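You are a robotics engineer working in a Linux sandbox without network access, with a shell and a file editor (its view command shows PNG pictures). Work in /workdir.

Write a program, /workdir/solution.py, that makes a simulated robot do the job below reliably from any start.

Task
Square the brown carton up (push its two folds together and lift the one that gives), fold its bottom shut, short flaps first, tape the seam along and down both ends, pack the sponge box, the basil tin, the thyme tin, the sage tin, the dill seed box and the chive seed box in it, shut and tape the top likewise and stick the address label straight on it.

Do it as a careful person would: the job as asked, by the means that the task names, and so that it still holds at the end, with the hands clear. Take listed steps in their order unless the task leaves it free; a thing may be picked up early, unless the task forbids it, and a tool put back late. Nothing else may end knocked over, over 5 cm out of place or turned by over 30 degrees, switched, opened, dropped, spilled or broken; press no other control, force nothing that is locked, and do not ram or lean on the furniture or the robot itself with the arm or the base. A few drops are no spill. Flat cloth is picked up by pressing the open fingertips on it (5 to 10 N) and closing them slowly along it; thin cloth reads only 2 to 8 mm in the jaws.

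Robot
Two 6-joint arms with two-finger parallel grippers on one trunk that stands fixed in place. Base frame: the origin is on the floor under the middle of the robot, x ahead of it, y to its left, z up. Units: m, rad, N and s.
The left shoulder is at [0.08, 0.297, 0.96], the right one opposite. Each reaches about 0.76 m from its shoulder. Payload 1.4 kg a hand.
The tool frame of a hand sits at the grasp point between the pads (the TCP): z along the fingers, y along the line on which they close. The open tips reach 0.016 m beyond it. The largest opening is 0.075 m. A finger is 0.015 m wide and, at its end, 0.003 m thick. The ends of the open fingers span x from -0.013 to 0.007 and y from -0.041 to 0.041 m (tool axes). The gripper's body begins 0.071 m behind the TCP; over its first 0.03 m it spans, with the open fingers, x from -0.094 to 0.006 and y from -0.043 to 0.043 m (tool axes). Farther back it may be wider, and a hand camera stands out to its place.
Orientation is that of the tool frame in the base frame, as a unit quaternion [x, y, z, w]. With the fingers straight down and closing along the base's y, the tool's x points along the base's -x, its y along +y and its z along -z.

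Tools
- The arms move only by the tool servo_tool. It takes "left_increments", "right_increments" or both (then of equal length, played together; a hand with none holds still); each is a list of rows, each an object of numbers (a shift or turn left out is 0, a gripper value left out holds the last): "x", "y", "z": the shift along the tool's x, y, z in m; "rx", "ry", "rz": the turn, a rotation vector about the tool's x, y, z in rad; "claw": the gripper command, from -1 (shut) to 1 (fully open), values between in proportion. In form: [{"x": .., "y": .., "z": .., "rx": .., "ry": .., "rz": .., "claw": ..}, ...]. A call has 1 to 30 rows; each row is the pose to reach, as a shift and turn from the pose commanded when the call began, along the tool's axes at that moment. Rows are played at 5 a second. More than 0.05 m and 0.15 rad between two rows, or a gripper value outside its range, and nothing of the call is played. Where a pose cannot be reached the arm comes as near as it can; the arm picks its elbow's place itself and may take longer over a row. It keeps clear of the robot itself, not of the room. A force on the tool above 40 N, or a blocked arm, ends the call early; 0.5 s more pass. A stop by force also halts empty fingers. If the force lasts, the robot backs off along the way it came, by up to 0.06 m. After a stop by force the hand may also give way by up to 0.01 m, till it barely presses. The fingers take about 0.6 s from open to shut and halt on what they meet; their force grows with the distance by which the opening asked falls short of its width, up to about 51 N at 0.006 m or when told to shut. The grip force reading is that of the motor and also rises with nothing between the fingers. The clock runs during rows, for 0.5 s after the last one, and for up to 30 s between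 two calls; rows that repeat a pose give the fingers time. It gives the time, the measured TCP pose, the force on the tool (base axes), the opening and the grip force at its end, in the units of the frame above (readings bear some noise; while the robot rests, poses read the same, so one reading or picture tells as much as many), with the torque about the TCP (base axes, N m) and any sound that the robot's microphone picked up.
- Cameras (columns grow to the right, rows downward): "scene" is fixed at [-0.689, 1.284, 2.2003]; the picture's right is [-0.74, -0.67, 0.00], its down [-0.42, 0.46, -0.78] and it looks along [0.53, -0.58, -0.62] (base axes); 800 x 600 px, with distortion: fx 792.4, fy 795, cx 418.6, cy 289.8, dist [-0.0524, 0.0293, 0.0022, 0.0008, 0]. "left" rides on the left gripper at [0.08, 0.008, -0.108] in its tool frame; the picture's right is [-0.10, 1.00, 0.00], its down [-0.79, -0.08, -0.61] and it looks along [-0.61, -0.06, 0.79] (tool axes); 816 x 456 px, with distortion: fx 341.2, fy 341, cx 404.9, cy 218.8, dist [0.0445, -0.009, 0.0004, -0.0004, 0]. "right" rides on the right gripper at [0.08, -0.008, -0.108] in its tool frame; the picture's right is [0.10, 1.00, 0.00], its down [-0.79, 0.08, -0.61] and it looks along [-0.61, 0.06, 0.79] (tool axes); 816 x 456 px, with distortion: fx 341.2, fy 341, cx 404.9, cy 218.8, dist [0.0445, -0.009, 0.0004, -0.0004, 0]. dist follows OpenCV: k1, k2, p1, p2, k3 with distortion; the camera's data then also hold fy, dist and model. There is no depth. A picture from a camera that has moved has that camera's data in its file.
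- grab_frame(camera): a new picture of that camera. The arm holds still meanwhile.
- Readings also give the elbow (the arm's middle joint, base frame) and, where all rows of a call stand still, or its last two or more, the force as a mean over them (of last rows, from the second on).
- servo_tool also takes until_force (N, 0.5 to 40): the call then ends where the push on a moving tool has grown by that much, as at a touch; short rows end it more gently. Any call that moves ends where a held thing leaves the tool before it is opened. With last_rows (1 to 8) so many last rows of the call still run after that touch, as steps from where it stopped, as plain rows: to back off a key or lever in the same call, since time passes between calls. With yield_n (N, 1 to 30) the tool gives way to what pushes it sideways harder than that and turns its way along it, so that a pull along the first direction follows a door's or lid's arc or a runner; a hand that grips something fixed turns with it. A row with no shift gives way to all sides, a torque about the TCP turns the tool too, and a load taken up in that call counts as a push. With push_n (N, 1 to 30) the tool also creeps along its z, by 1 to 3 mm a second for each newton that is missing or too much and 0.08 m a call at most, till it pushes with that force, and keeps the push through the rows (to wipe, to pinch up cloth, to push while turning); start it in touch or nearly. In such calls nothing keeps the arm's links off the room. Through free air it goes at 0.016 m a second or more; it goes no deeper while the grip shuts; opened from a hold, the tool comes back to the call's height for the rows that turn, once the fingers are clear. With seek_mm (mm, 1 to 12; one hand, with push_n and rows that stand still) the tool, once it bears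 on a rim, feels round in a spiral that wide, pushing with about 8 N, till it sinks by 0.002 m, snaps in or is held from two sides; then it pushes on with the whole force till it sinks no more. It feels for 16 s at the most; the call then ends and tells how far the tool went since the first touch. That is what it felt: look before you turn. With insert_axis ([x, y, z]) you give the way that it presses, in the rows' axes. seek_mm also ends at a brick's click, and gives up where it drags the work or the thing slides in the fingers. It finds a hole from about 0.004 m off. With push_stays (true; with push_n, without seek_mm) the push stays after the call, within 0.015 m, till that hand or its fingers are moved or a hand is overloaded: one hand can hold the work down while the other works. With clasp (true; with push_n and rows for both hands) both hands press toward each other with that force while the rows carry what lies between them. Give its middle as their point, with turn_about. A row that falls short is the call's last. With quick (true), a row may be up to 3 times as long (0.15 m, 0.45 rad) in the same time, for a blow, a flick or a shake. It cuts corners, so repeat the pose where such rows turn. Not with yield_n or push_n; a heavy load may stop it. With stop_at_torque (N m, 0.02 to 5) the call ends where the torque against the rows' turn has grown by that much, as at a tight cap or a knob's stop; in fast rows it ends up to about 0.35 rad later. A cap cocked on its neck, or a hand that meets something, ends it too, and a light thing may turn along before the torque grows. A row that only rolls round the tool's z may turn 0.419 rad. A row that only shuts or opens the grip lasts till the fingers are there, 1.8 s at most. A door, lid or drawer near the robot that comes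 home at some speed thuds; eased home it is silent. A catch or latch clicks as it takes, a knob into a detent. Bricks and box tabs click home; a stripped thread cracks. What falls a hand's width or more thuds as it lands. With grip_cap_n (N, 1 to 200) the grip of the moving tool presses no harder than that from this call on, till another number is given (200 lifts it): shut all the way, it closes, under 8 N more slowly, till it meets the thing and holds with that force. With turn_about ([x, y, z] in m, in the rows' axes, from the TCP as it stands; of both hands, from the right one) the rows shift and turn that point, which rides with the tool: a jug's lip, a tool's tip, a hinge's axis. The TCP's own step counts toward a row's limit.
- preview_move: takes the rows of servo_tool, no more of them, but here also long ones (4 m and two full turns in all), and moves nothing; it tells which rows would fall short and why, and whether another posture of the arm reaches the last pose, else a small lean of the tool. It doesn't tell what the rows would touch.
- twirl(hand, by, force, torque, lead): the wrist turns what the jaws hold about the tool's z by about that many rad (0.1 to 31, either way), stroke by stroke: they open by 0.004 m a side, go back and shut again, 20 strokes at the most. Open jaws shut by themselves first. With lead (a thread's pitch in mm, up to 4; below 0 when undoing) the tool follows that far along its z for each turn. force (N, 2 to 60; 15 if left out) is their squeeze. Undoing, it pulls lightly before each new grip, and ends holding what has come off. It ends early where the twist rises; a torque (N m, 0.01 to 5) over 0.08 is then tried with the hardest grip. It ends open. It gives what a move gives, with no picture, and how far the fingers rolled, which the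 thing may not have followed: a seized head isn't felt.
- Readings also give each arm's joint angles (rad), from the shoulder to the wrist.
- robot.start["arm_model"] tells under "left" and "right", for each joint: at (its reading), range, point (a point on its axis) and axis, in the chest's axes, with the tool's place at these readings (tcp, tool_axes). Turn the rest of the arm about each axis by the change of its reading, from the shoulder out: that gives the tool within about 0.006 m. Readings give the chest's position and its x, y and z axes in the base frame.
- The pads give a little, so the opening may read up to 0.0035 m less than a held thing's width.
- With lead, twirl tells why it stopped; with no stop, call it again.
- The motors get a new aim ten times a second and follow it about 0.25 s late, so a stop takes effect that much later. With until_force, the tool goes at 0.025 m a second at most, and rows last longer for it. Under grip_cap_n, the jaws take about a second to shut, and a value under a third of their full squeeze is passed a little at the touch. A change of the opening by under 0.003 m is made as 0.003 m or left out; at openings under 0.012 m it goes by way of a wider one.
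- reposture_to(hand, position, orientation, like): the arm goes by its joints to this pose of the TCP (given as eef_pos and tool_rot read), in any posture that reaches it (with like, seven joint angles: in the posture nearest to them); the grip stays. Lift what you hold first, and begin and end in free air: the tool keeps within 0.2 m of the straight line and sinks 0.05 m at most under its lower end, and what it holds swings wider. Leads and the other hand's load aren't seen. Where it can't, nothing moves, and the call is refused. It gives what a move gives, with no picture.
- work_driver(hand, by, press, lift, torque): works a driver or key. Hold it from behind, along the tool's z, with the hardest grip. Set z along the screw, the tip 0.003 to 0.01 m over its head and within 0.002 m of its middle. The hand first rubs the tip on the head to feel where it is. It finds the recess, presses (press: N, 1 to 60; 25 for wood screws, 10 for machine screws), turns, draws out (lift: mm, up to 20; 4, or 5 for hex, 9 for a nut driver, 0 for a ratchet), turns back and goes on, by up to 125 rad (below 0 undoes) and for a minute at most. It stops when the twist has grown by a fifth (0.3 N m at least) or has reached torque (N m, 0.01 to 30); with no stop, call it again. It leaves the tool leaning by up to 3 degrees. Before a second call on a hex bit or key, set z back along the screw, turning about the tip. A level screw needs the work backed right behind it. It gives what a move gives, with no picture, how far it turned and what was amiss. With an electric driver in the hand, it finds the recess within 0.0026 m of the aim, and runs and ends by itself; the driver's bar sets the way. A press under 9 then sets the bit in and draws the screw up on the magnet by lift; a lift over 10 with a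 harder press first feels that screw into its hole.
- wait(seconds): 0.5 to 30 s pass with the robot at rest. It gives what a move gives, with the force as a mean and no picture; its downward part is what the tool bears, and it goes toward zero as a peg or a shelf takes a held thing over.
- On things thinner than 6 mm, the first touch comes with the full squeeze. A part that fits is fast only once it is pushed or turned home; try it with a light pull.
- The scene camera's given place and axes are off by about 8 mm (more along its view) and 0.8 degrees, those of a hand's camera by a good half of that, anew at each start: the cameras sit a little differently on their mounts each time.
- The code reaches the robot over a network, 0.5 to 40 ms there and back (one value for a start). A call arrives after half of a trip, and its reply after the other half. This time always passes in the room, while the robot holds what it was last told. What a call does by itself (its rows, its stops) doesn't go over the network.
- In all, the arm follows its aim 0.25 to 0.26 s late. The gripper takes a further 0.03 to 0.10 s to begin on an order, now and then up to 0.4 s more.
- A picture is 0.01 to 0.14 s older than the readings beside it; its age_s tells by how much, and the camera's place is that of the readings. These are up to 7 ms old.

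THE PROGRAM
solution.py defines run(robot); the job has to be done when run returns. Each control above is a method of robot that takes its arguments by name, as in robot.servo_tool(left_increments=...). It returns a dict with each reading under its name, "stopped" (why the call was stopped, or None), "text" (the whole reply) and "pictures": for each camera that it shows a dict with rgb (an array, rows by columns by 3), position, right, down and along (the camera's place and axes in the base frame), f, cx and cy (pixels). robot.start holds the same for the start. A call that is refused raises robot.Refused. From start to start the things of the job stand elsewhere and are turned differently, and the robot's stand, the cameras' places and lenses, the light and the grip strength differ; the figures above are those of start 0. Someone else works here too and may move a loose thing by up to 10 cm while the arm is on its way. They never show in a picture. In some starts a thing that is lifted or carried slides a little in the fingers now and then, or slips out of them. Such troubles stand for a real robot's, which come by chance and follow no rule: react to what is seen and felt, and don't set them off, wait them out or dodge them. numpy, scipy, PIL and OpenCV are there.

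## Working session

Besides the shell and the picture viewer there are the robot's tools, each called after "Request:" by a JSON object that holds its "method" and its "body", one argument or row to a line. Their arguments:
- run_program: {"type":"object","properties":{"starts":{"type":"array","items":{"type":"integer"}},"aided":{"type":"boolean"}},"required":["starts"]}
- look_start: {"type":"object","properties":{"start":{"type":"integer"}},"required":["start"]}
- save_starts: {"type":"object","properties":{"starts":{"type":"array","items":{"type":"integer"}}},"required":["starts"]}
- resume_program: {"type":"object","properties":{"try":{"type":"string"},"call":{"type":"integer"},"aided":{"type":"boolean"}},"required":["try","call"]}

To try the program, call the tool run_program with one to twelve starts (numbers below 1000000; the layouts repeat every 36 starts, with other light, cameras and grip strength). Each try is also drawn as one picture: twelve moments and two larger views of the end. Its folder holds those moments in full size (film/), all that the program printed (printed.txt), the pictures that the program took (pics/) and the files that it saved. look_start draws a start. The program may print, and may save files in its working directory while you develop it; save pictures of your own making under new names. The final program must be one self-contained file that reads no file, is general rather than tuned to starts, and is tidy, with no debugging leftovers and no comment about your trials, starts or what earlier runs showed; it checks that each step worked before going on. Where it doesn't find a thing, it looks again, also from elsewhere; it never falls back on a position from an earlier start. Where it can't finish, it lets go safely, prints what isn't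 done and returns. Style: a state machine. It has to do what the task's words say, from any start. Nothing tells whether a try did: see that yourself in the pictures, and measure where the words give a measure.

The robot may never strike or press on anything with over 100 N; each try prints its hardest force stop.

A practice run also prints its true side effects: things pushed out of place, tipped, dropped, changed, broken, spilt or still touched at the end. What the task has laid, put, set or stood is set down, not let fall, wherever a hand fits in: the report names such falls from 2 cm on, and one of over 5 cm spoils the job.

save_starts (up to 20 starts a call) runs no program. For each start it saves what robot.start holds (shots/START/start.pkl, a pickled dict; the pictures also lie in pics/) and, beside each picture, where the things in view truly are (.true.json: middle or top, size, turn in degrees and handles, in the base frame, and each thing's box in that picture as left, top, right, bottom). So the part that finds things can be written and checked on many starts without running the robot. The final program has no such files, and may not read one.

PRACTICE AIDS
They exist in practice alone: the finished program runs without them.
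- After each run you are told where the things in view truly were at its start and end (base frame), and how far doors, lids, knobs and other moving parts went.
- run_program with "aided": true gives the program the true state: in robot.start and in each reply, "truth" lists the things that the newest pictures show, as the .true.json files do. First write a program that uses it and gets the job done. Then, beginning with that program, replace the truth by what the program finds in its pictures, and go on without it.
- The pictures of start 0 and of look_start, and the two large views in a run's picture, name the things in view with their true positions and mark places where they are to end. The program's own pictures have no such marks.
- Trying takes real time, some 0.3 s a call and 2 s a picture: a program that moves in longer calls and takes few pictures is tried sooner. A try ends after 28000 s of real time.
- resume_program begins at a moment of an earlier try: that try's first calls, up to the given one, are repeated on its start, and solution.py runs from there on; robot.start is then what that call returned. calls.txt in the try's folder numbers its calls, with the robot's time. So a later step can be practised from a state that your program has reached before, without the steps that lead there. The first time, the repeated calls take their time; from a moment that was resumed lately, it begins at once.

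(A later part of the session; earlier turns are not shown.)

View /tmp/a.png

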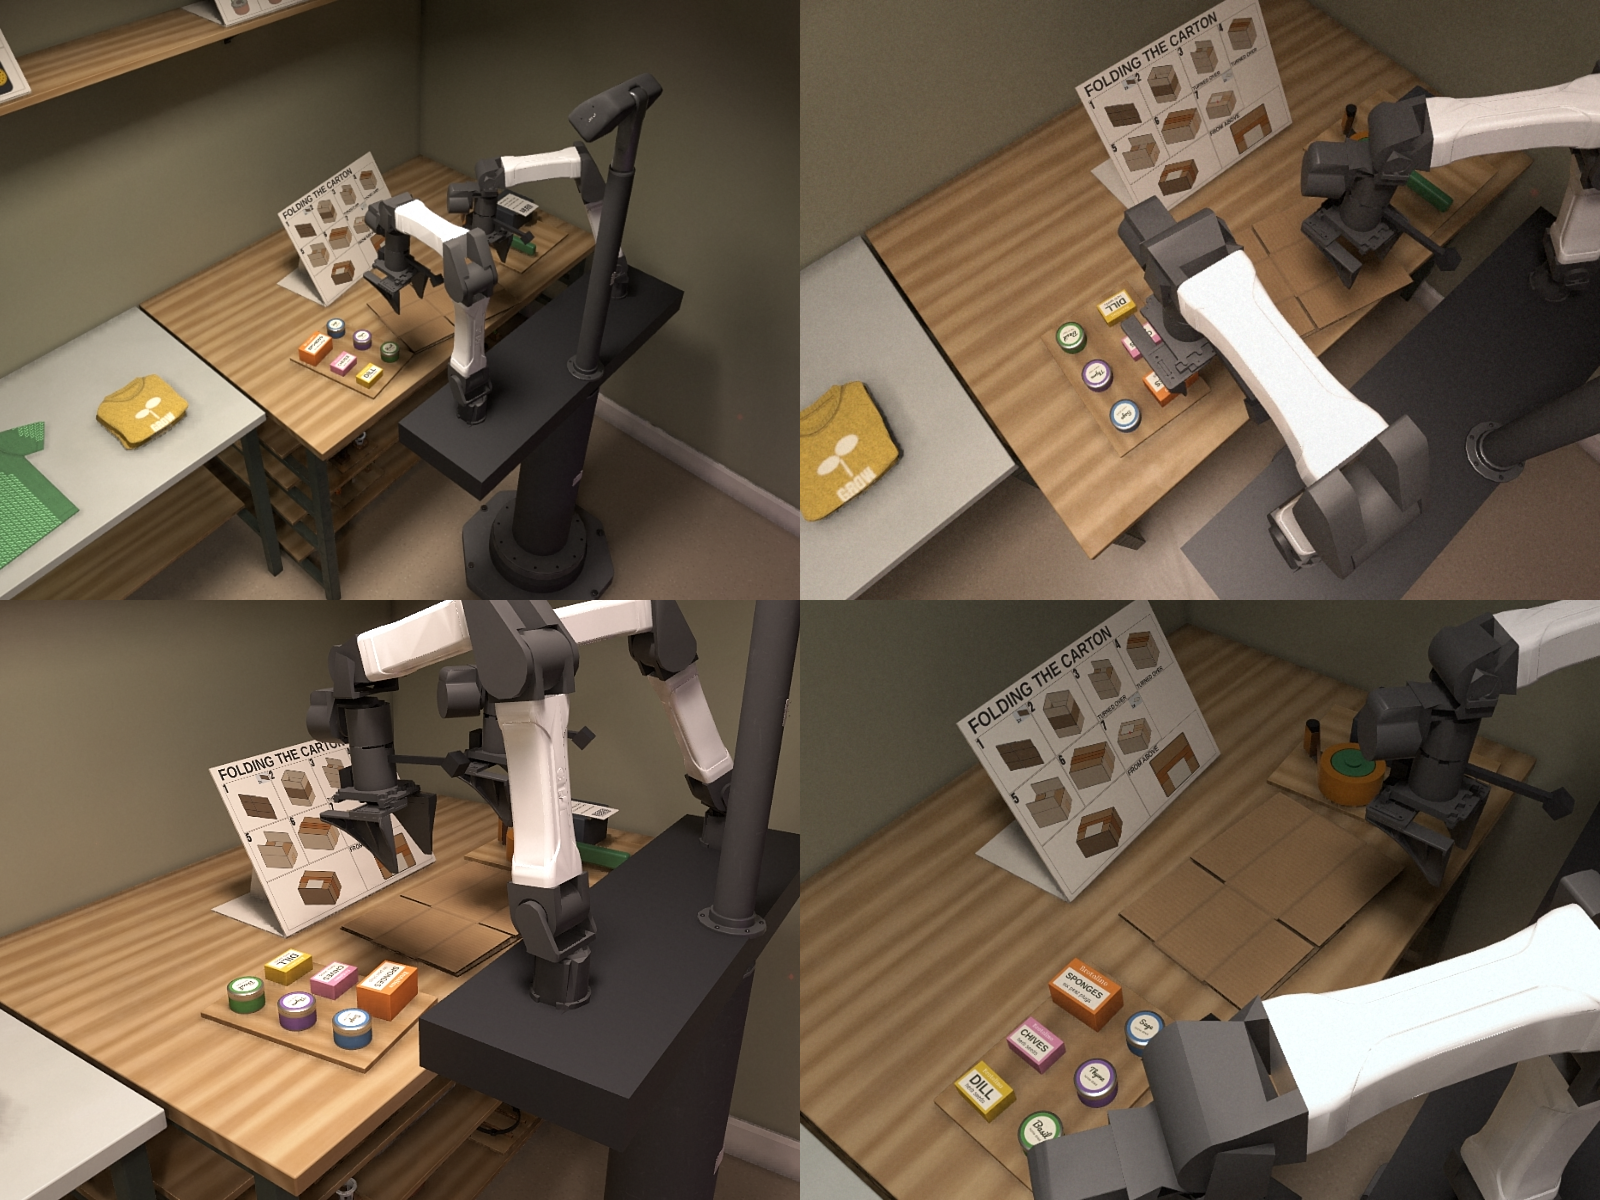

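View /tmp/b.png

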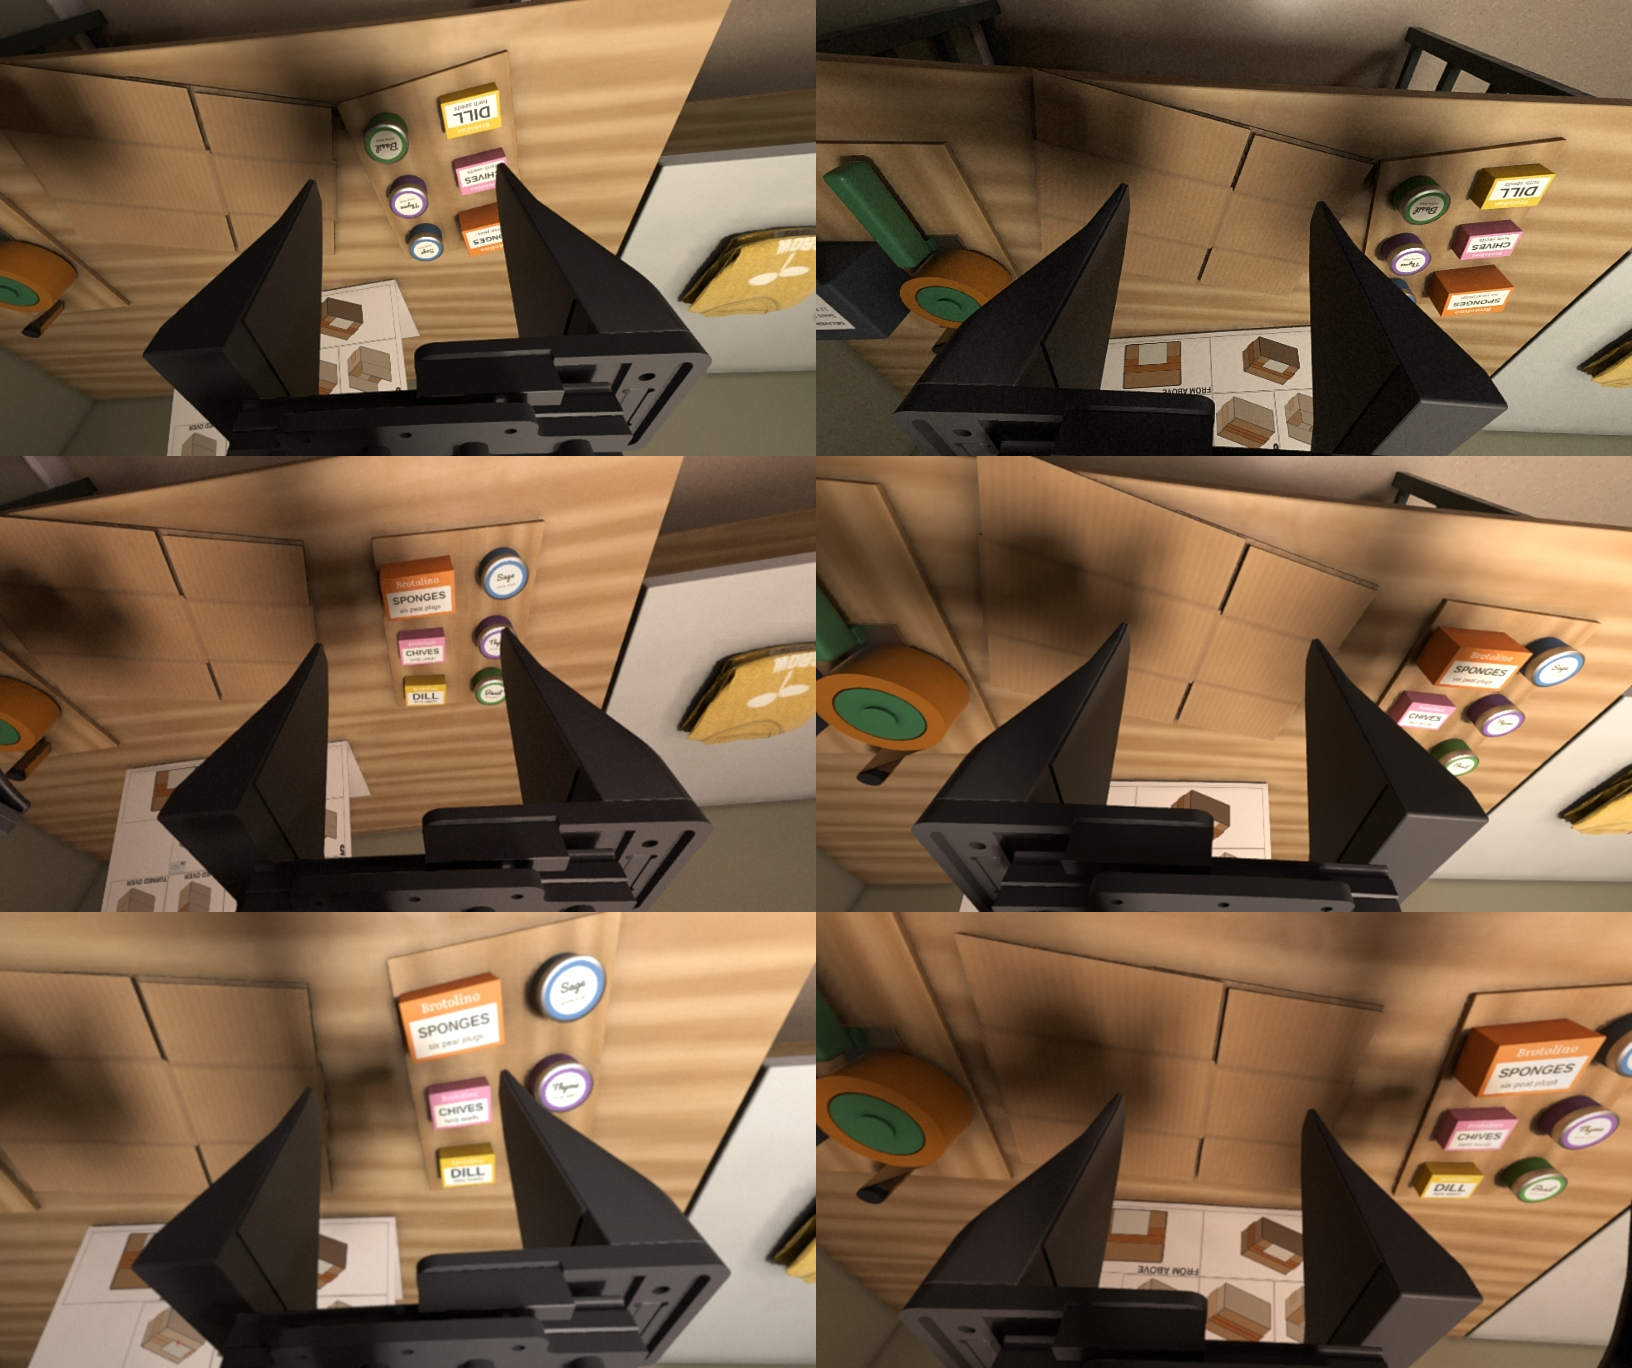

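```bash
mkdir -p /workdir/dev && cd /workdir && cat > dev/base0.py <<'EOF'
import numpy as np, time
from scipy.spatial.transform import Rotation as Rot, Slerp
np.set_printoptions(precision=4, suppress=True, linewidth=200)
def rv(v): return Rot.from_rotvec(v).as_matrix()
DOWN = np.diag([-1.0, 1.0, -1.0])
def Rz(a): return rv([0,0,a])
def Ry(a): return rv([0,a,0])
def Rx(a): return rv([a,0,0])
class Rig:
    def __init__(s, robot):
        s.robot=robot; s.r=robot.start
        s.cmd={h:s.pose(h) for h in ('left','right')}
    def pose(s,h):
        return np.array(s.r[h+'_eef_pos']), Rot.from_quat(s.r[h+'_tool_rot']).as_matrix()
    def move(s, step=0.04, turn=0.13, **k):
        tg={h:k.pop(h) for h in ('left','right') if h in k}
        n=1
        for h,t in tg.items():
            p0,R0=s.cmd[h]
            n=max(n,int(np.ceil(np.linalg.norm(t[0]-p0)/step)),int(np.ceil(Rot.from_matrix(R0.T@t[1]).magnitude()/turn)))
        st=dict(s.cmd)
        for a in range(0,n,30):
            args={}
            for h,t in tg.items():
                p0,R0=st[h]; pc,Rc=s.cmd[h]; rows=[]
                w=Rot.from_matrix(R0.T@t[1]).as_rotvec()
                for i in range(a+1,min(n,a+30)+1):
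                    p=p0+(np.array(t[0])-p0)*i/n; R=R0@rv(w*i/n)
                    d=Rc.T@(p-pc); e=Rot.from_matrix(Rc.T@R).as_rotvec()
                    row=dict(zip(('x','y','z','rx','ry','rz'),map(float,[*d,*e])))
                    if len(t)>2: row['claw']=t[2]
                    rows.append(row)
                s.cmd[h]=(p,R); args[h+'_increments']=rows
            s.r=s.robot.servo_tool(**args,**k)
        return s.r
EOF
cat dev/base0.py > solution.py; cat >> solution.py <<'EOF'
def run(robot):
    g=Rig(robot)
    print(dir(robot))
    print(robot.start.get('truth'))
    t=time.time()
    r=g.move(right=(np.array([0.42,-0.08,1.0]),Ry(-0.5)@DOWN,1),left=(np.array([0.3,0.35,1.05]),DOWN))
    print(time.time()-t, r['text'], list(r.keys()), list(r['pictures']))
    r=robot.grab_frame(camera='right'); print(r['text'],list(r['pictures']))
    r=g.move(right=(np.array([0.58,-0.05,0.93]),Ry(-0.5)@DOWN,1))
    r=robot.grab_frame(camera='right')
    r=g.move(right=(np.array([0.45,-0.4,1.0]),Ry(0.3)@DOWN,1))
    r=robot.grab_frame(camera='right')
    r=g.move(right=(np.array([0.40,-0.4,0.92]),Ry(0.0)@DOWN,1))
    r=robot.grab_frame(camera='right')
    r=g.move(right=(np.array([0.50,-0.25,0.9]),Rz(-1.3)@DOWN,1))
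    r=robot.grab_frame(camera='right')
    print(r['text'])
    r=g.move(right=(np.array([0.3,-0.1,1.05]),DOWN,1))
    r=robot.grab_frame(camera='scene')
    print(r.get('truth'))
EOF
```

```text
(no output)
```

Request:
{"method": "run_program", "body": {
  "starts": [3],
  "aided": true
}}

```text
start 3: the program ran to its end; ended at 11 s after 12 calls; force stops 0; side effects: none; picture: runs/002_start3/film.png
truly, at the start (base frame, m): brown carton middle [0.525, 0.048, 0.742], turned -98.0 degrees; sponge box middle [0.591, 0.283, 0.77], turned 180.0 degrees; brown carton inside top [0.481, 0.054, 0.818], turned -98.0 degrees; basil tin middle [0.502, 0.458, 0.765], turned 169.0 degrees; thyme tin middle [0.498, 0.37, 0.765], turned 177.0 degrees; sage tin middle [0.494, 0.282, 0.765], turned -175.0 degrees; dill seed box middle [0.599, 0.455, 0.761], turned 175.0 degrees; chive seed box middle [0.596, 0.373, 0.761], turned 177.0 degrees; address label middle [0.5, -0.455, 0.824], turned -86.0 degrees; brown carton back bottom flap middle [0.418, -0.089, 0.751], turned to 0.0 degrees (shut 90.0, open 0.0); brown carton right bottom flap middle [0.417, -0.124, 0.744], turned to -0.0 degrees (shut 90.0, open 0.0); brown carton front bottom flap middle [0.437, 0.06, 0.742], turned to 0.0 degrees (shut 90.0, open 0.0); brown carton left bottom flap middle [0.446, 0.094, 0.748], turned to 0.0 degrees (shut 90.0, open 0.0); brown carton back wall middle [0.506, -0.1, 0.751], turned to 178.0 degrees (shut 90.0, open 0.0); brown carton left wall middle [0.53, 0.083, 0.748], turned to 2.0 degrees (shut 90.0, open 0.0); brown carton back top flap middle [0.594, -0.112, 0.751], turned to 0.0 degrees (shut 90.0, open 0.0)
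truly, at the end (base frame, m): brown carton middle [0.525, 0.048, 0.742], turned -98.0 degrees; sponge box middle [0.591, 0.283, 0.77], turned 180.0 degrees; brown carton inside top [0.481, 0.054, 0.818], turned -98.0 degrees; basil tin middle [0.502, 0.458, 0.765], turned 169.0 degrees; thyme tin middle [0.498, 0.37, 0.765], turned 177.0 degrees; sage tin middle [0.494, 0.282, 0.765], turned -175.0 degrees; dill seed box middle [0.599, 0.455, 0.761], turned 175.0 degrees; chive seed box middle [0.596, 0.373, 0.761], turned 177.0 degrees; address label middle [0.5, -0.455, 0.824], turned -86.0 degrees; brown carton left bottom flap middle [0.446, 0.094, 0.748], turned to 0.0 degrees (shut 90.0, open 0.0); brown carton front bottom flap middle [0.437, 0.06, 0.742], turned to 0.0 degrees (shut 90.0, open 0.0); brown carton back bottom flap middle [0.418, -0.089, 0.751], turned to 0.0 degrees (shut 90.0, open 0.0); brown carton left wall middle [0.53, 0.083, 0.748], turned to 2.0 degrees (shut 90.0, open 0.0); brown carton right bottom flap middle [0.417, -0.124, 0.744], turned to -0.0 degrees (shut 90.0, open 0.0); brown carton back wall middle [0.506, -0.1, 0.751], turned to 178.0 degrees (shut 90.0, open 0.0); brown carton left top flap middle [0.614, 0.072, 0.748], turned to 0.0 degrees (shut 90.0, open 0.0)
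truly, parts that move: brown carton back bottom flap turns from 90 (shut) to 0 (open) degrees: 0 at the start, 0 to 0 on the way, 0 at the end; brown carton right bottom flap turns from 90 (shut) to 0 (open) degrees: -0 at the start, -0 to -0 on the way, -0 at the end; brown carton front bottom flap turns from 90 (shut) to 0 (open) degrees: 0 at the start, 0 to 0 on the way, 0 at the end; brown carton left bottom flap turns from 90 (shut) to 0 (open) degrees: 0 at the start, 0 to 0 on the way, 0 at the end; brown carton back wall turns from 90 (shut) to 0 (open) degrees: 178 at the start, 178 to 178 on the way, 178 at the end; brown carton left wall turns from 90 (shut) to 0 (open) degrees: 2 at the start, 2 to 2 on the way, 2 at the end; brown carton back top flap turns from 90 (shut) to 0 (open) degrees: 0 at the start, 0 to 0 on the way, 0 at the end; brown carton front top flap turns from 90 (shut) to 0 (open) degrees: 0 at the start, 0 to 0 on the way, 0 at the end
ot_top_z': [0.749, 0.791]}, {'name': 'brown carton inside', 'top': [0.481, 0.054, 0.818], 'size': [0.208, 0.138], 'yaw': -98.0}, {'name': 'basil tin', 'centre': [0.502, 0.458, 0.765], 'size': [0.05, 0.05, 0.032], 'yaw': 169.0, 'tilt': 0, 'foot_top_z': [0.749, 0.781]}, {'name': 'thyme tin', 'centre': [0.498, 0.37, 0.765], 'size': [0.05, 0.05, 0.032], 'yaw': 177.0, 'tilt': 0, 'foot_top_z': [0.749, 0.781]}, {'name': 'sage tin', 'centre': [0.494, 0.282, 0.765], 'size': [0.05, 0.05, 0.032], 'yaw': -175.0, 'tilt': 0, 'foot_top_z': [0.749, 0.781]}, {'name': 'dill seed box', 'centre': [0.599, 0.455, 0.761], 'size': [0.06, 0.042, 0.024], 'yaw': 175.0, 'tilt': 0, 'foot_top_z': [0.749, 0.773]}, {'name': 'chive seed box', 'centre': [0.596, 0.373, 0.761], 'size': [0.06, 0.042, 0.024], 'yaw': 177.0, 'tilt': 0, 'foot_top_z':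 [0.749, 0.773]}, {'name': 'address label', 'centre': [0.5, -0.455, 0.824], 'size': [0.076, 0.114, 0.0], 'yaw': -86.0, 'tilt': 0, 'foot_top_z': [0.823, 0.825]}, {'name': 'brown carton left bottom flap', 'centre': [0.446, 0.094, 0.748], 'handles': [[0.413, 0.074, 0.749]], 'moves': 'turns', 'axis': [-0.13, -0.99, 0.03], 'pivot': [0.484, 0.089, 0.748], 'now': 0.0, 'shut_open': [90.0, 0.0]}, {'name': 'brown carton front bottom flap', 'centre': [0.437, 0.06, 0.742], 'handles': [[0.413, 0.099, 0.742]], 'moves': 'turns', 'axis': [0.13, 0.99, 0.0], 'pivot': [0.475, 0.055, 0.742], 'now': 0.0, 'shut_open': [90.0, 0.0]}, {'name': 'brown carton back bottom flap', 'centre': [0.418, -0.089, 0.751], 'handles': [[0.383, -0.12, 0.751]], 'moves': 'turns', 'axis': [-0.13, -0.99, 0.0], 'pivot': [0.456, -0.094, 0.751], 'now': 0.0, 'shut_open': [90.0, 0.0]}, {'name': 'brown carton left wall', 'centre': [0.53, 0.083, 0.748], 'moves': 'turns', 'axis': [-0.99, 0.13, 0.0], 'pivot': [0.52, 0.009, 0.749], 'now': 2.0, 'shut_open': [90.0, 0.0]}, {'name': 'brown carton right bottom flap', 'centre': [0.417, -0.124, 0.744], 'handles': [[0.391, -0.096, 0.744]], 'moves': 'turns', 'axis': [0.13, 0.99, -0.03], 'pivot': [0.455, -0.129, 0.744], 'now': -0.0, 'shut_open': [90.0, 0.0]}, {'name': 'brown carton back wall', 'centre': [0.506, -0.1, 0.751], 'moves': 'turns', 'axis': [-0.99, 0.13, 0.0], 'pivot': [0.491, -0.209, 0.749], 'now': 178.0, 'shut_open': [90.0, 0.0]}, {'name': 'brown carton left top flap', 'centre': [0.614, 0.072, 0.748], 'handles': [[0.644, 0.068, 0.748]], 'moves': 'turns', 'axis': [0.13, 0.99, -0.03], 'pivot': [0.576, 0.077, 0.748], 'now': 0.0, 'shut_open': [90.0, 0.0]}]
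```

```bash
cd /workdir; ls runs runs/002_start3 runs/002_start3/*/; cat runs/002_start3/calls.txt | cut -c1-300; cut -c1-1200 runs/002_start3/printed.txt | grep -v "^\[{'name"
```

```text
runs:
002_start3

runs/002_start3:
calls.txt
film
film.png
pics
printed.txt
solution.py

runs/002_start3/film/:
00_0s.png
01_0s.png
02_6s.png
03_6s.png
04_6s.png
05_11s.png
06_11s.png
07_11s.png
08_11s.png
09_11s.png
10_11s.png
11_11s.png

runs/002_start3/pics/:
000_left.json
000_left.png
000_right.json
000_right.png
000_scene.json
000_scene.png
002_right.json
002_right.png
004_right.json
004_right.png
006_right.json
006_right.png
009_right.json
009_right.png
011_right.json
011_right.png
014_scene.json
014_scene.png
1 1.2 s servo_tool
2 1.2 s grab_frame
3 2.7 s servo_tool
4 2.7 s grab_frame
5 4.5 s servo_tool
6 4.5 s grab_frame
7 5.8 s servo_tool
8 5.9 s grab_frame
9 8.4 s servo_tool
10 8.4 s grab_frame
11 11.0 s servo_tool
12 11.0 s grab_frame
['Refused', '__class__', '__delattr__', '__dict__', '__dir__', '__doc__', '__eq__', '__firstlineno__', '__format__', '__ge__', '__getattr__', '__getattribute__', '__getstate__', '__gt__', '__hash__', '__init__', '__init_subclass__', '__le__', '__lt__', '__module__', '__ne__', '__new__', '__reduce__', '__reduce_ex__', '__repr__', '__setattr__', '__sizeof__', '__static_attributes__', '__str__', '__subclasshook__', '__weakref__', '_answer', '_n', 'start']
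0.4628782272338867 clock: 1.2
left_eef_pos: [0.2572, 0.4239, 1.0348]
left_tool_rot: [0.002, 1.0, 0.004, 0.004]
left_contact_force: [-0.4, -0.4, -1.0]
left_wrist_torque: [0.01, -0.04, -0.08]
left_gripper_width: 0.075
left_grasp_force: 0.0
left_joint angles: [-0.473, 0.005, 0.0, 1.6, 1.524, 1.574, -0.476]
left_elbow: [0.079, 0.31, 1.224]
left hand out of reach, approached as far as the arm can: row 3 (row 3: joint 4 at its end (1 is at the shoulder); short by 0.01 m and 0.0 rad)
right_eef_pos: [0.3602, -0.0586, 0.9832]
right_tool_rot: [0.002, 0.989, -0.001, 0.145]
right_contact_force: [-0.7, -0.2, -2.5]
right_wrist_torque: [0.01, 0.04, -0.06]
right_gripper_width: 0.075
right_grasp_force: 0.1
right_joint angles: [0.688, 0.361, 0.0, 1.37, 1.185, 1.756, 0.67]
right_elbow: [0.148, -0.228, 1.2069]
left joints allow a turn about the tool's z of: [1.047, -2.094]
right joints allow a turn about the tool's z of: [1.396, -2.793]
chest position: [0.0002, 0.0, 0.96]
chest axes: [[1.0, 0.0, 0.0], [0.0, 1.0, 0.0], [0.0, 0.0, 1.0]] ['stopped', 'text', 'clock', 'left_eef_pos', 'left_tool_rot', 'left_contact_force', 'left_wrist_torque', 'left_gripper_width', 'left_grasp_force', 'left_joint angles', 'left_elbow', 'left hand out of reach, approached as far as the arm can', 'right_eef_pos', 'right_tool_rot', 'right_contact_force', 'right_wrist_torque', 'right_gripper_width', 'right_grasp_force', 'right_joint angles', 'right_elbow', "left joints allow a turn about the tool's z of", "right joints allow a turn about the tool's z of", 'chest position', 'chest axes', 'truth', 'pictures'] []
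taken ['right']
taken
```

```bash
cd /workdir; cat > dev/mont.py <<'EOF'
import sys
from PIL import Image, ImageDraw
def mont(files,out='/tmp/m.png',cols=2,scale=1.0,flip=False):
    ims=[Image.open(f).convert('RGB') for f in files]
    if flip: ims=[im.rotate(180) for im in ims]
    ims=[im.resize((int(im.width*scale),int(im.height*scale)),Image.LANCZOS) for im in ims]
    w=max(i.width for i in ims); h=max(i.height for i in ims)
    W=Image.new('RGB',(w*cols,h*((len(ims)+cols-1)//cols)))
    for i,im in enumerate(ims):
        ImageDraw.Draw(im).text((3,3),files[i].split('/')[-1],fill=(255,255,0))
        W.paste(im,((i%cols)*w,(i//cols)*h))
    W.save(out)
if __name__=='__main__':
    import argparse
    a=argparse.ArgumentParser(); a.add_argument('files',nargs='+'); a.add_argument('-c',type=int,default=2); a.add_argument('-s',type=float,default=1.0); a.add_argument('-o',default='/tmp/m.png'); a.add_argument('-f',action='store_true')
    a=a.parse_args(); mont(a.files,a.o,a.c,a.s,a.f)
EOF
python3 dev/mont.py -f runs/002_start3/pics/0{02,04,06,09,11}_right.png
```

```text
(no output)
```

View /tmp/m.png

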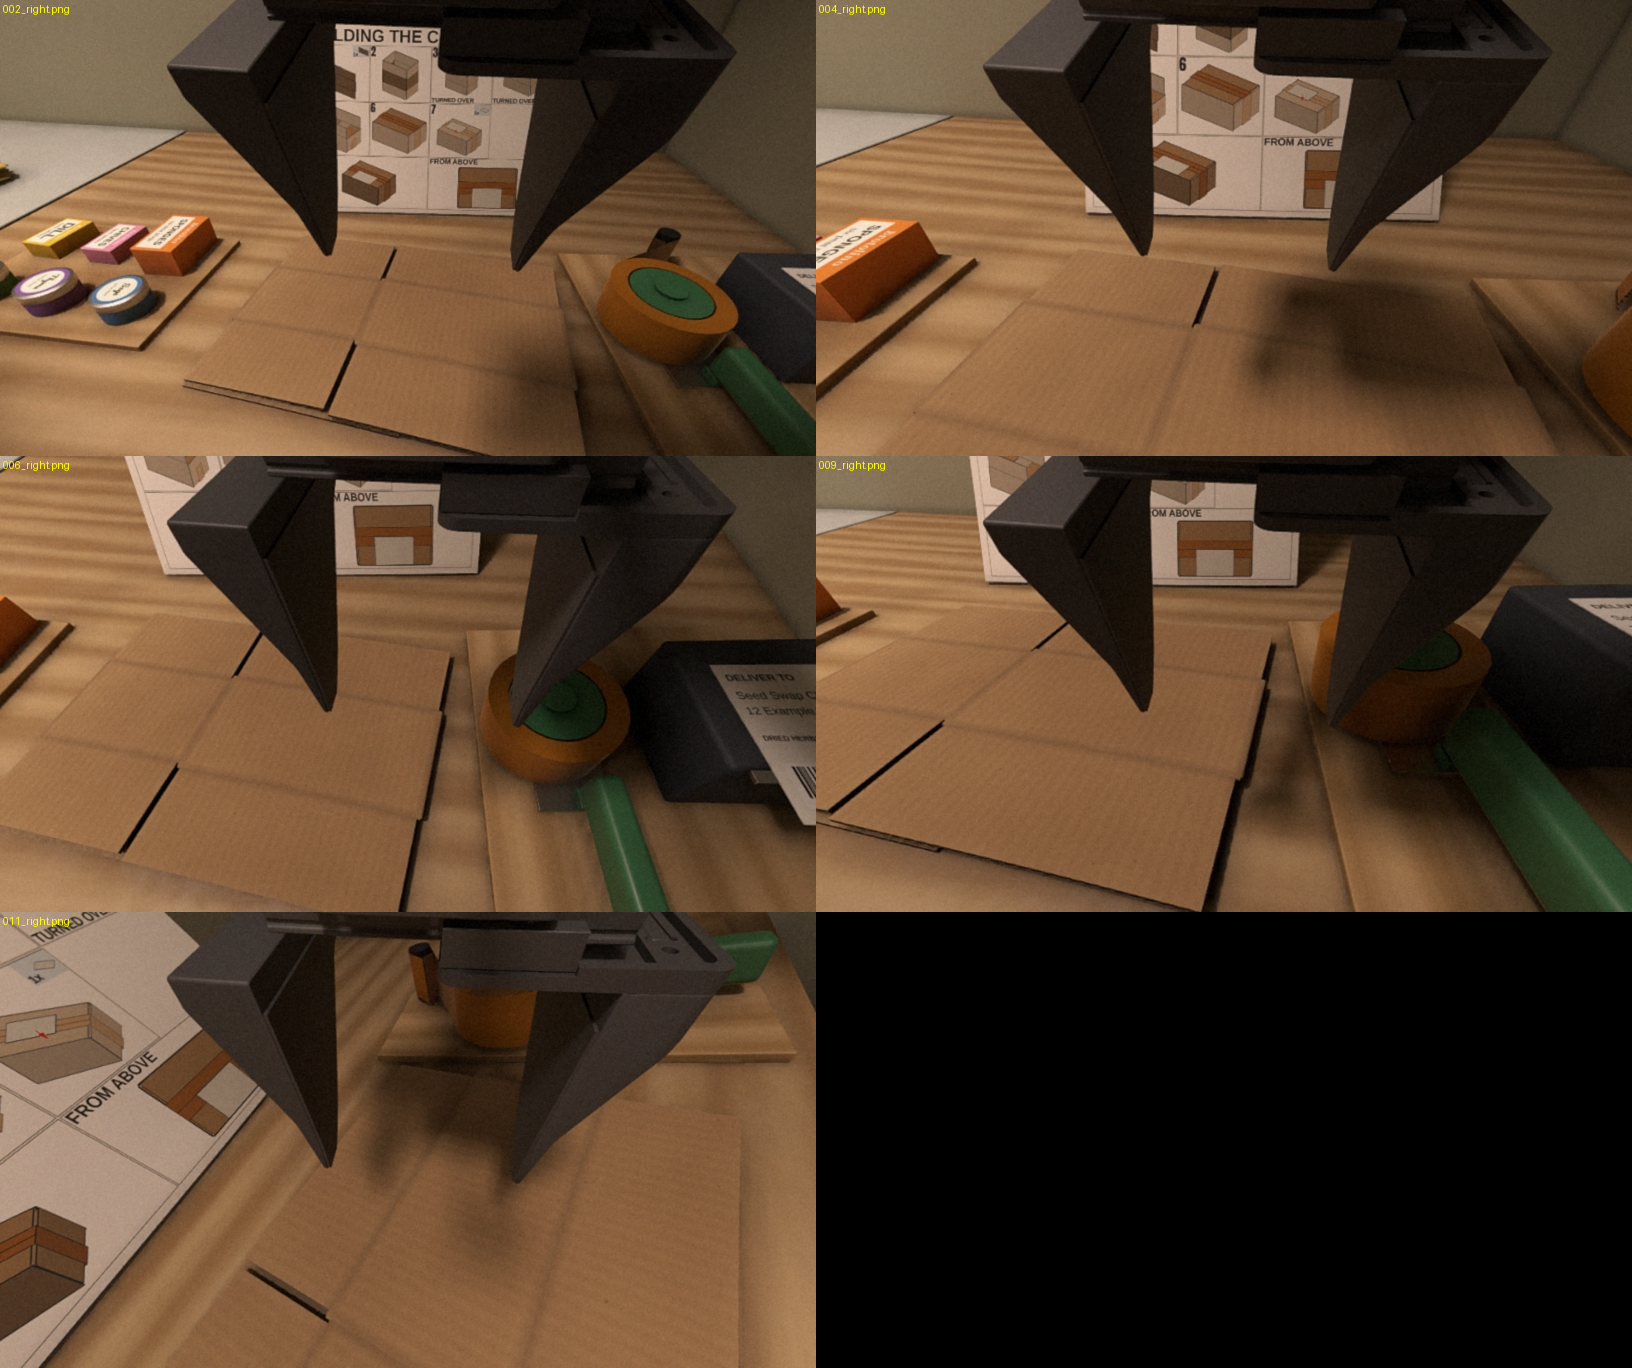

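```bash
cd /workdir; python3 -c "
from PIL import Image
ims=[Image.open(f'/workdir/shots/{s}/pics/000_scene.png').resize((400,300)) for s in range(4,20)]
W=Image.new('RGB',(1600,1200))
for i,im in enumerate(ims): W.paste(im,((i%4)*400,(i//4)*300))
W.save('/tmp/a.png')
im=Image.open('runs/002_start3/pics/014_scene.png').resize((1600,1200),Image.LANCZOS); im.save('/tmp/b.png')
"
```

```text
(no output)
```

View /tmp/a.png

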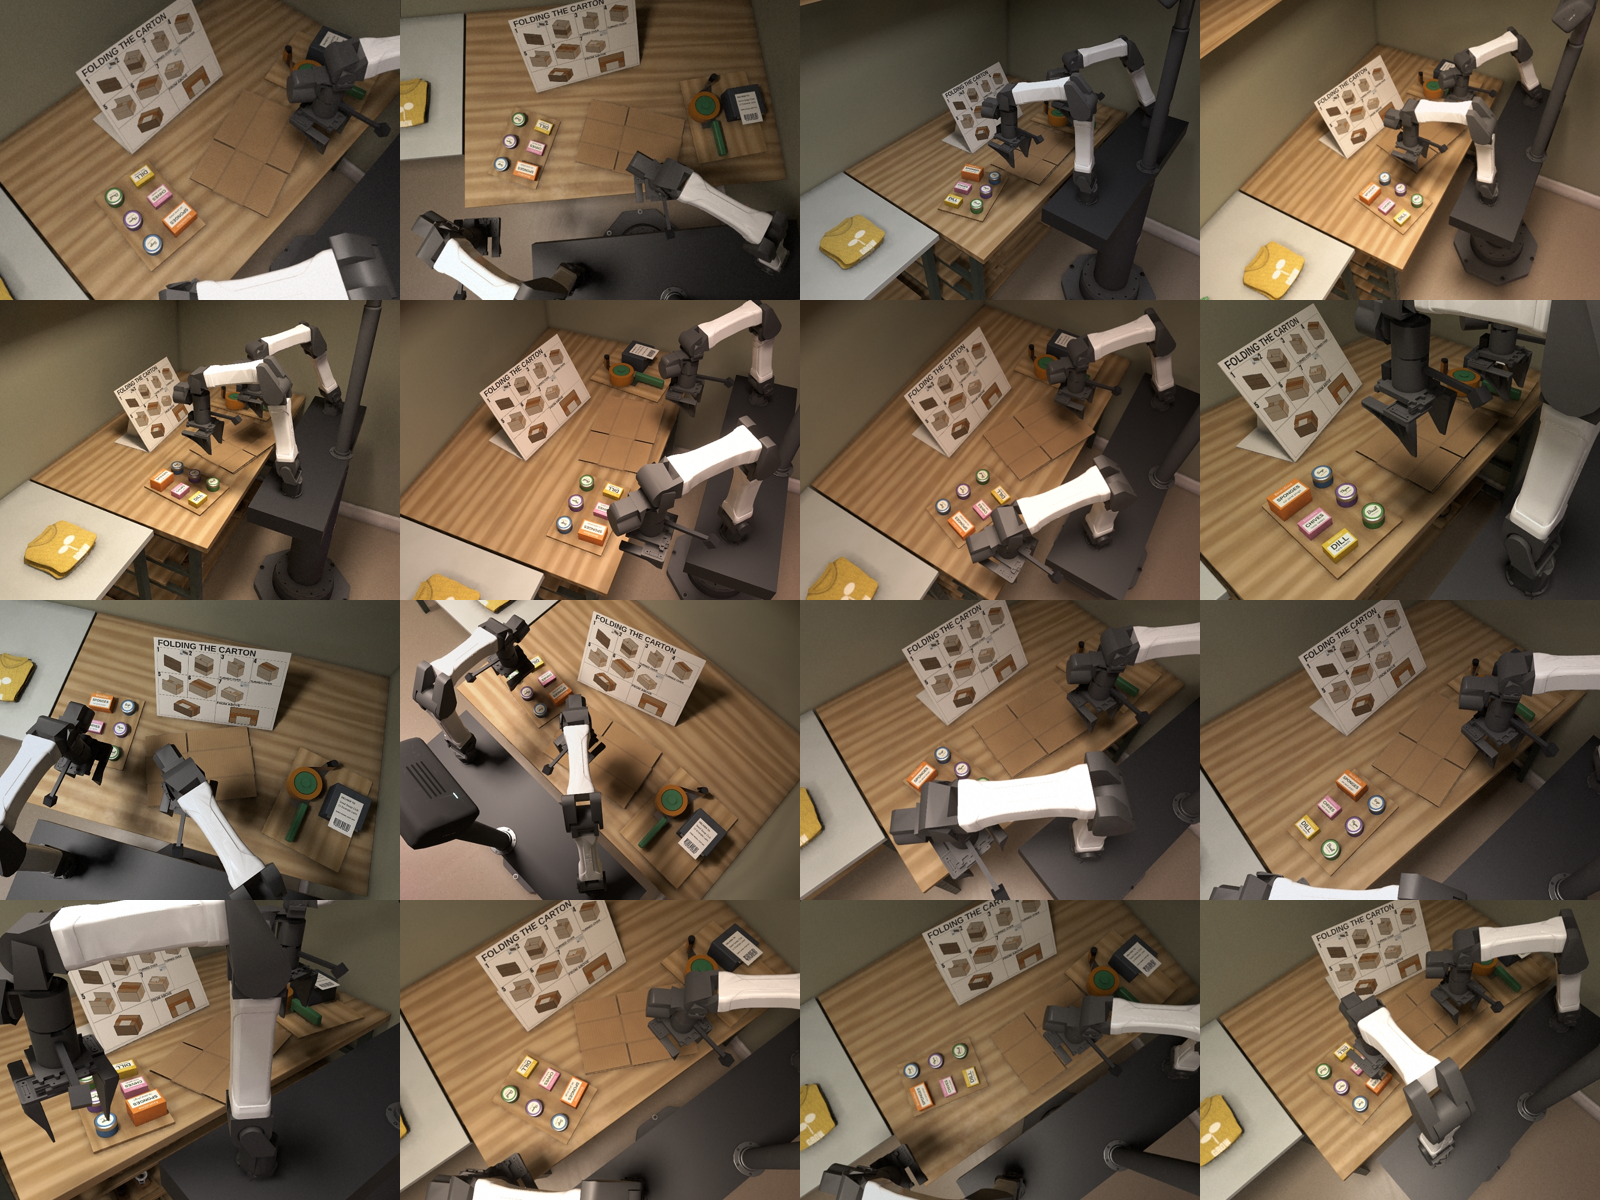

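View /tmp/b.png

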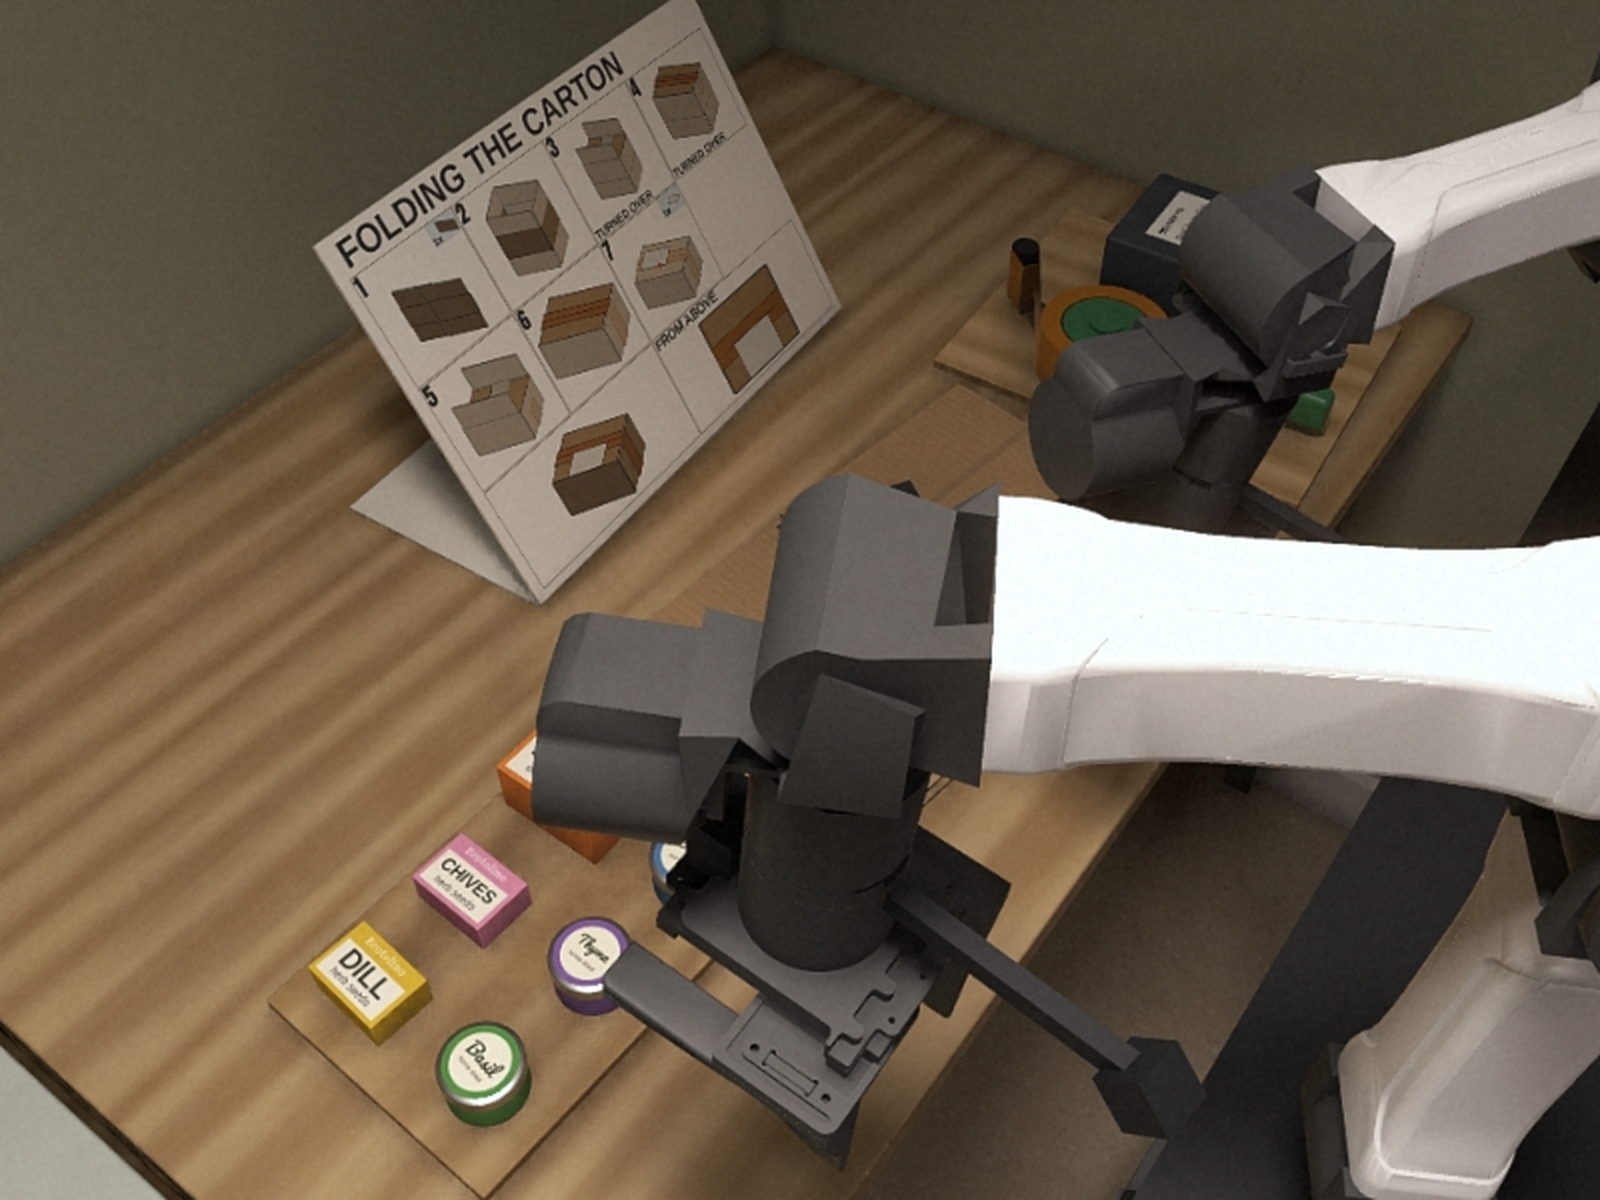

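```bash
cd /workdir; cat > /tmp/k.py <<'EOF'
import pickle,numpy as np
from scipy.spatial.transform import Rotation as Rot
np.set_printoptions(precision=4,suppress=True,linewidth=200)
for s in range(0,6):
  d=pickle.load(open(f'shots/{s}/start.pkl','rb'))
  for h in ('left','right'):
    m=d['arm_model'][h]
    P=np.array(m['point']);A=np.array(m['axis']);q=np.array(m['at']);T=np.array(m['tcp']);Rt=np.array(m['tool_axes']).T
    # undo to zero pose
    P=np.vstack([P,T]);
    for i in range(7):
        if i==2: continue
        R=Rot.from_rotvec(-A[i]/np.linalg.norm(A[i])*q[i]).as_matrix()
        P[i+1:]=(P[i+1:]-P[i])@R.T+P[i]; A[i+1:]=A[i+1:]@R.T; Rt=R@Rt
    if s<1: print(h); print(P); print(A); print(Rt)
    else: print(P[-1],P[0], d['chest position'], d[h+'_eef_pos'])
  for c in ('left','right'):
    p=d['pictures'][c]; R=Rot.from_quat(d[c+'_tool_rot']).as_matrix()
    print(c,R.T@(p['position']-d[c+'_eef_pos']),R.T@p['right'],R.T@p['along'],p['f'],p['cx'],p['cy'],p['rgb'].shape)
EOF
python3 /tmp/k.py
```

```text
left
[[ 0.06    0.3    -0.0409]
 [ 0.08    0.3     0.    ]
 [ 0.08    0.3     0.    ]
 [ 0.08    0.2999  0.264 ]
 [ 0.02    0.3     0.5091]
 [-0.0194  0.3     0.5831]
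 [ 0.0201  0.2647  0.5831]
 [ 0.0641  0.1338  0.583 ]]
[[ 0.      0.     -1.    ]
 [-0.      1.0001  0.    ]
 [ 0.      0.      0.    ]
 [-0.      1.0001 -0.    ]
 [-0.      1.0001 -0.    ]
 [-1.     -0.0001  0.0002]
 [-0.      1.      0.0001]]
[[ 1.      0.0001  0.    ]
 [ 0.     -0.0001 -1.    ]
 [-0.0002  1.     -0.0001]]
right
[[ 0.06   -0.3    -0.0409]
 [ 0.0799 -0.3     0.    ]
 [ 0.0799 -0.3     0.    ]
 [ 0.08   -0.3     0.2641]
 [ 0.02   -0.2999  0.509 ]
 [-0.0196 -0.3     0.5831]
 [ 0.0199 -0.2647  0.583 ]
 [ 0.0639 -0.1337  0.583 ]]
[[ 0.      0.      1.    ]
 [ 0.0001  1.      0.    ]
 [ 0.      0.      0.    ]
 [ 0.0001  1.     -0.    ]
 [ 0.0001  1.      0.    ]
 [ 1.     -0.0001  0.0001]
 [ 0.0002  1.     -0.    ]]
[[ 1.      0.0001  0.0002]
 [-0.0002 -0.      1.    ]
 [ 0.0001 -1.     -0.    ]]
left [ 0.08    0.0088 -0.1075] [-0.0989  0.995   0.0016] [-0.6092 -0.0618  0.7906] 341.2 404.9 218.8 (456, 816, 3)
right [ 0.0793 -0.0075 -0.1079] [0.0943 0.9955 0.0012] [-0.61    0.0569  0.7904] 341.2 404.9 218.8 (456, 816, 3)
[0.0641 0.1338 0.5829] [ 0.06    0.3    -0.0409] [0.0001, 0.0, 0.96] [0.2845, 0.2737, 1.0314]
[ 0.0641 -0.1336  0.583 ] [ 0.06   -0.3    -0.0409] [0.0001, 0.0, 0.96] [0.272, -0.0308, 0.9656]
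left [ 0.0803  0.0079 -0.1078] [-0.0966  0.9953 -0.0003] [-0.6081 -0.0587  0.7917] 341.2 404.9 218.8 (456, 816, 3)
right [ 0.0795 -0.0073 -0.108 ] [ 0.0983  0.9952 -0.0003] [-0.6081  0.0602  0.7914] 341.2 404.9 218.8 (456, 816, 3)
[0.064  0.1337 0.583 ] [ 0.06    0.3    -0.0409] [0.0001, -0.0, 0.96] [0.3047, 0.2534, 0.9638]
[ 0.064  -0.1337  0.5831] [ 0.06   -0.3    -0.0409] [0.0001, -0.0, 0.96] [0.2733, 0.0118, 0.9662]
left [ 0.0792  0.007  -0.1076] [-0.0968  0.9953  0.0014] [-0.6095 -0.0604  0.7905] 341.2 404.9 218.8 (456, 816, 3)
right [ 0.0803 -0.0085 -0.1078] [0.0952 0.9954 0.0002] [-0.6087  0.058   0.7913] 341.2 404.9 218.8 (456, 816, 3)
[0.0641 0.1338 0.5829] [ 0.06    0.3    -0.0409] [0.0002, 0.0, 0.96] [0.2014, 0.5169, 1.0218]
[ 0.064  -0.1337  0.5832] [ 0.06   -0.3    -0.0409] [0.0002, 0.0, 0.96] [0.2725, -0.0305, 0.9656]
left [ 0.0797  0.0072 -0.1074] [-0.097   0.9953 -0.001 ] [-0.6091 -0.0585  0.791 ] 341.2 404.9 218.8 (456, 816, 3)
right [ 0.0805 -0.0078 -0.1078] [ 0.0964  0.9953 -0.    ] [-0.6084  0.0589  0.7915] 341.2 404.9 218.8 (456, 816, 3)
[0.0639 0.1337 0.583 ] [ 0.06    0.3    -0.0409] [0.0001, -0.0001, 0.9601] [0.1794, 0.5304, 0.9653]
[ 0.0639 -0.1338  0.5831] [ 0.06   -0.3    -0.0409] [0.0001, -0.0001, 0.9601] [0.2736, 0.0056, 0.966]
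left [ 0.0803  0.0083 -0.1073] [-0.0958  0.9954  0.0001] [-0.6103 -0.0588  0.79  ] 341.2 404.9 218.8 (456, 816, 3)
right [ 0.0789 -0.0074 -0.1079] [0.098  0.9952 0.0002] [-0.6083  0.0599  0.7914] 341.2 404.9 218.8 (456, 816, 3)
[0.064  0.1336 0.583 ] [ 0.06    0.3    -0.0409] [0.0, -0.0001, 0.9601] [0.1608, 0.5431, 0.9881]
[ 0.064  -0.1337  0.5831] [ 0.06   -0.3    -0.0409] [0.0, -0.0001, 0.9601] [0.2718, 0.0372, 0.9659]
left [ 0.0802  0.0072 -0.1073] [-0.0981  0.9952 -0.0008] [-0.6082 -0.0592  0.7915] 341.2 404.9 218.8 (456, 816, 3)
right [ 0.0804 -0.0077 -0.1078] [ 0.0975  0.9952 -0.0001] [-0.6087  0.0598  0.7911] 341.2 404.9 218.8 (456, 816, 3)
```

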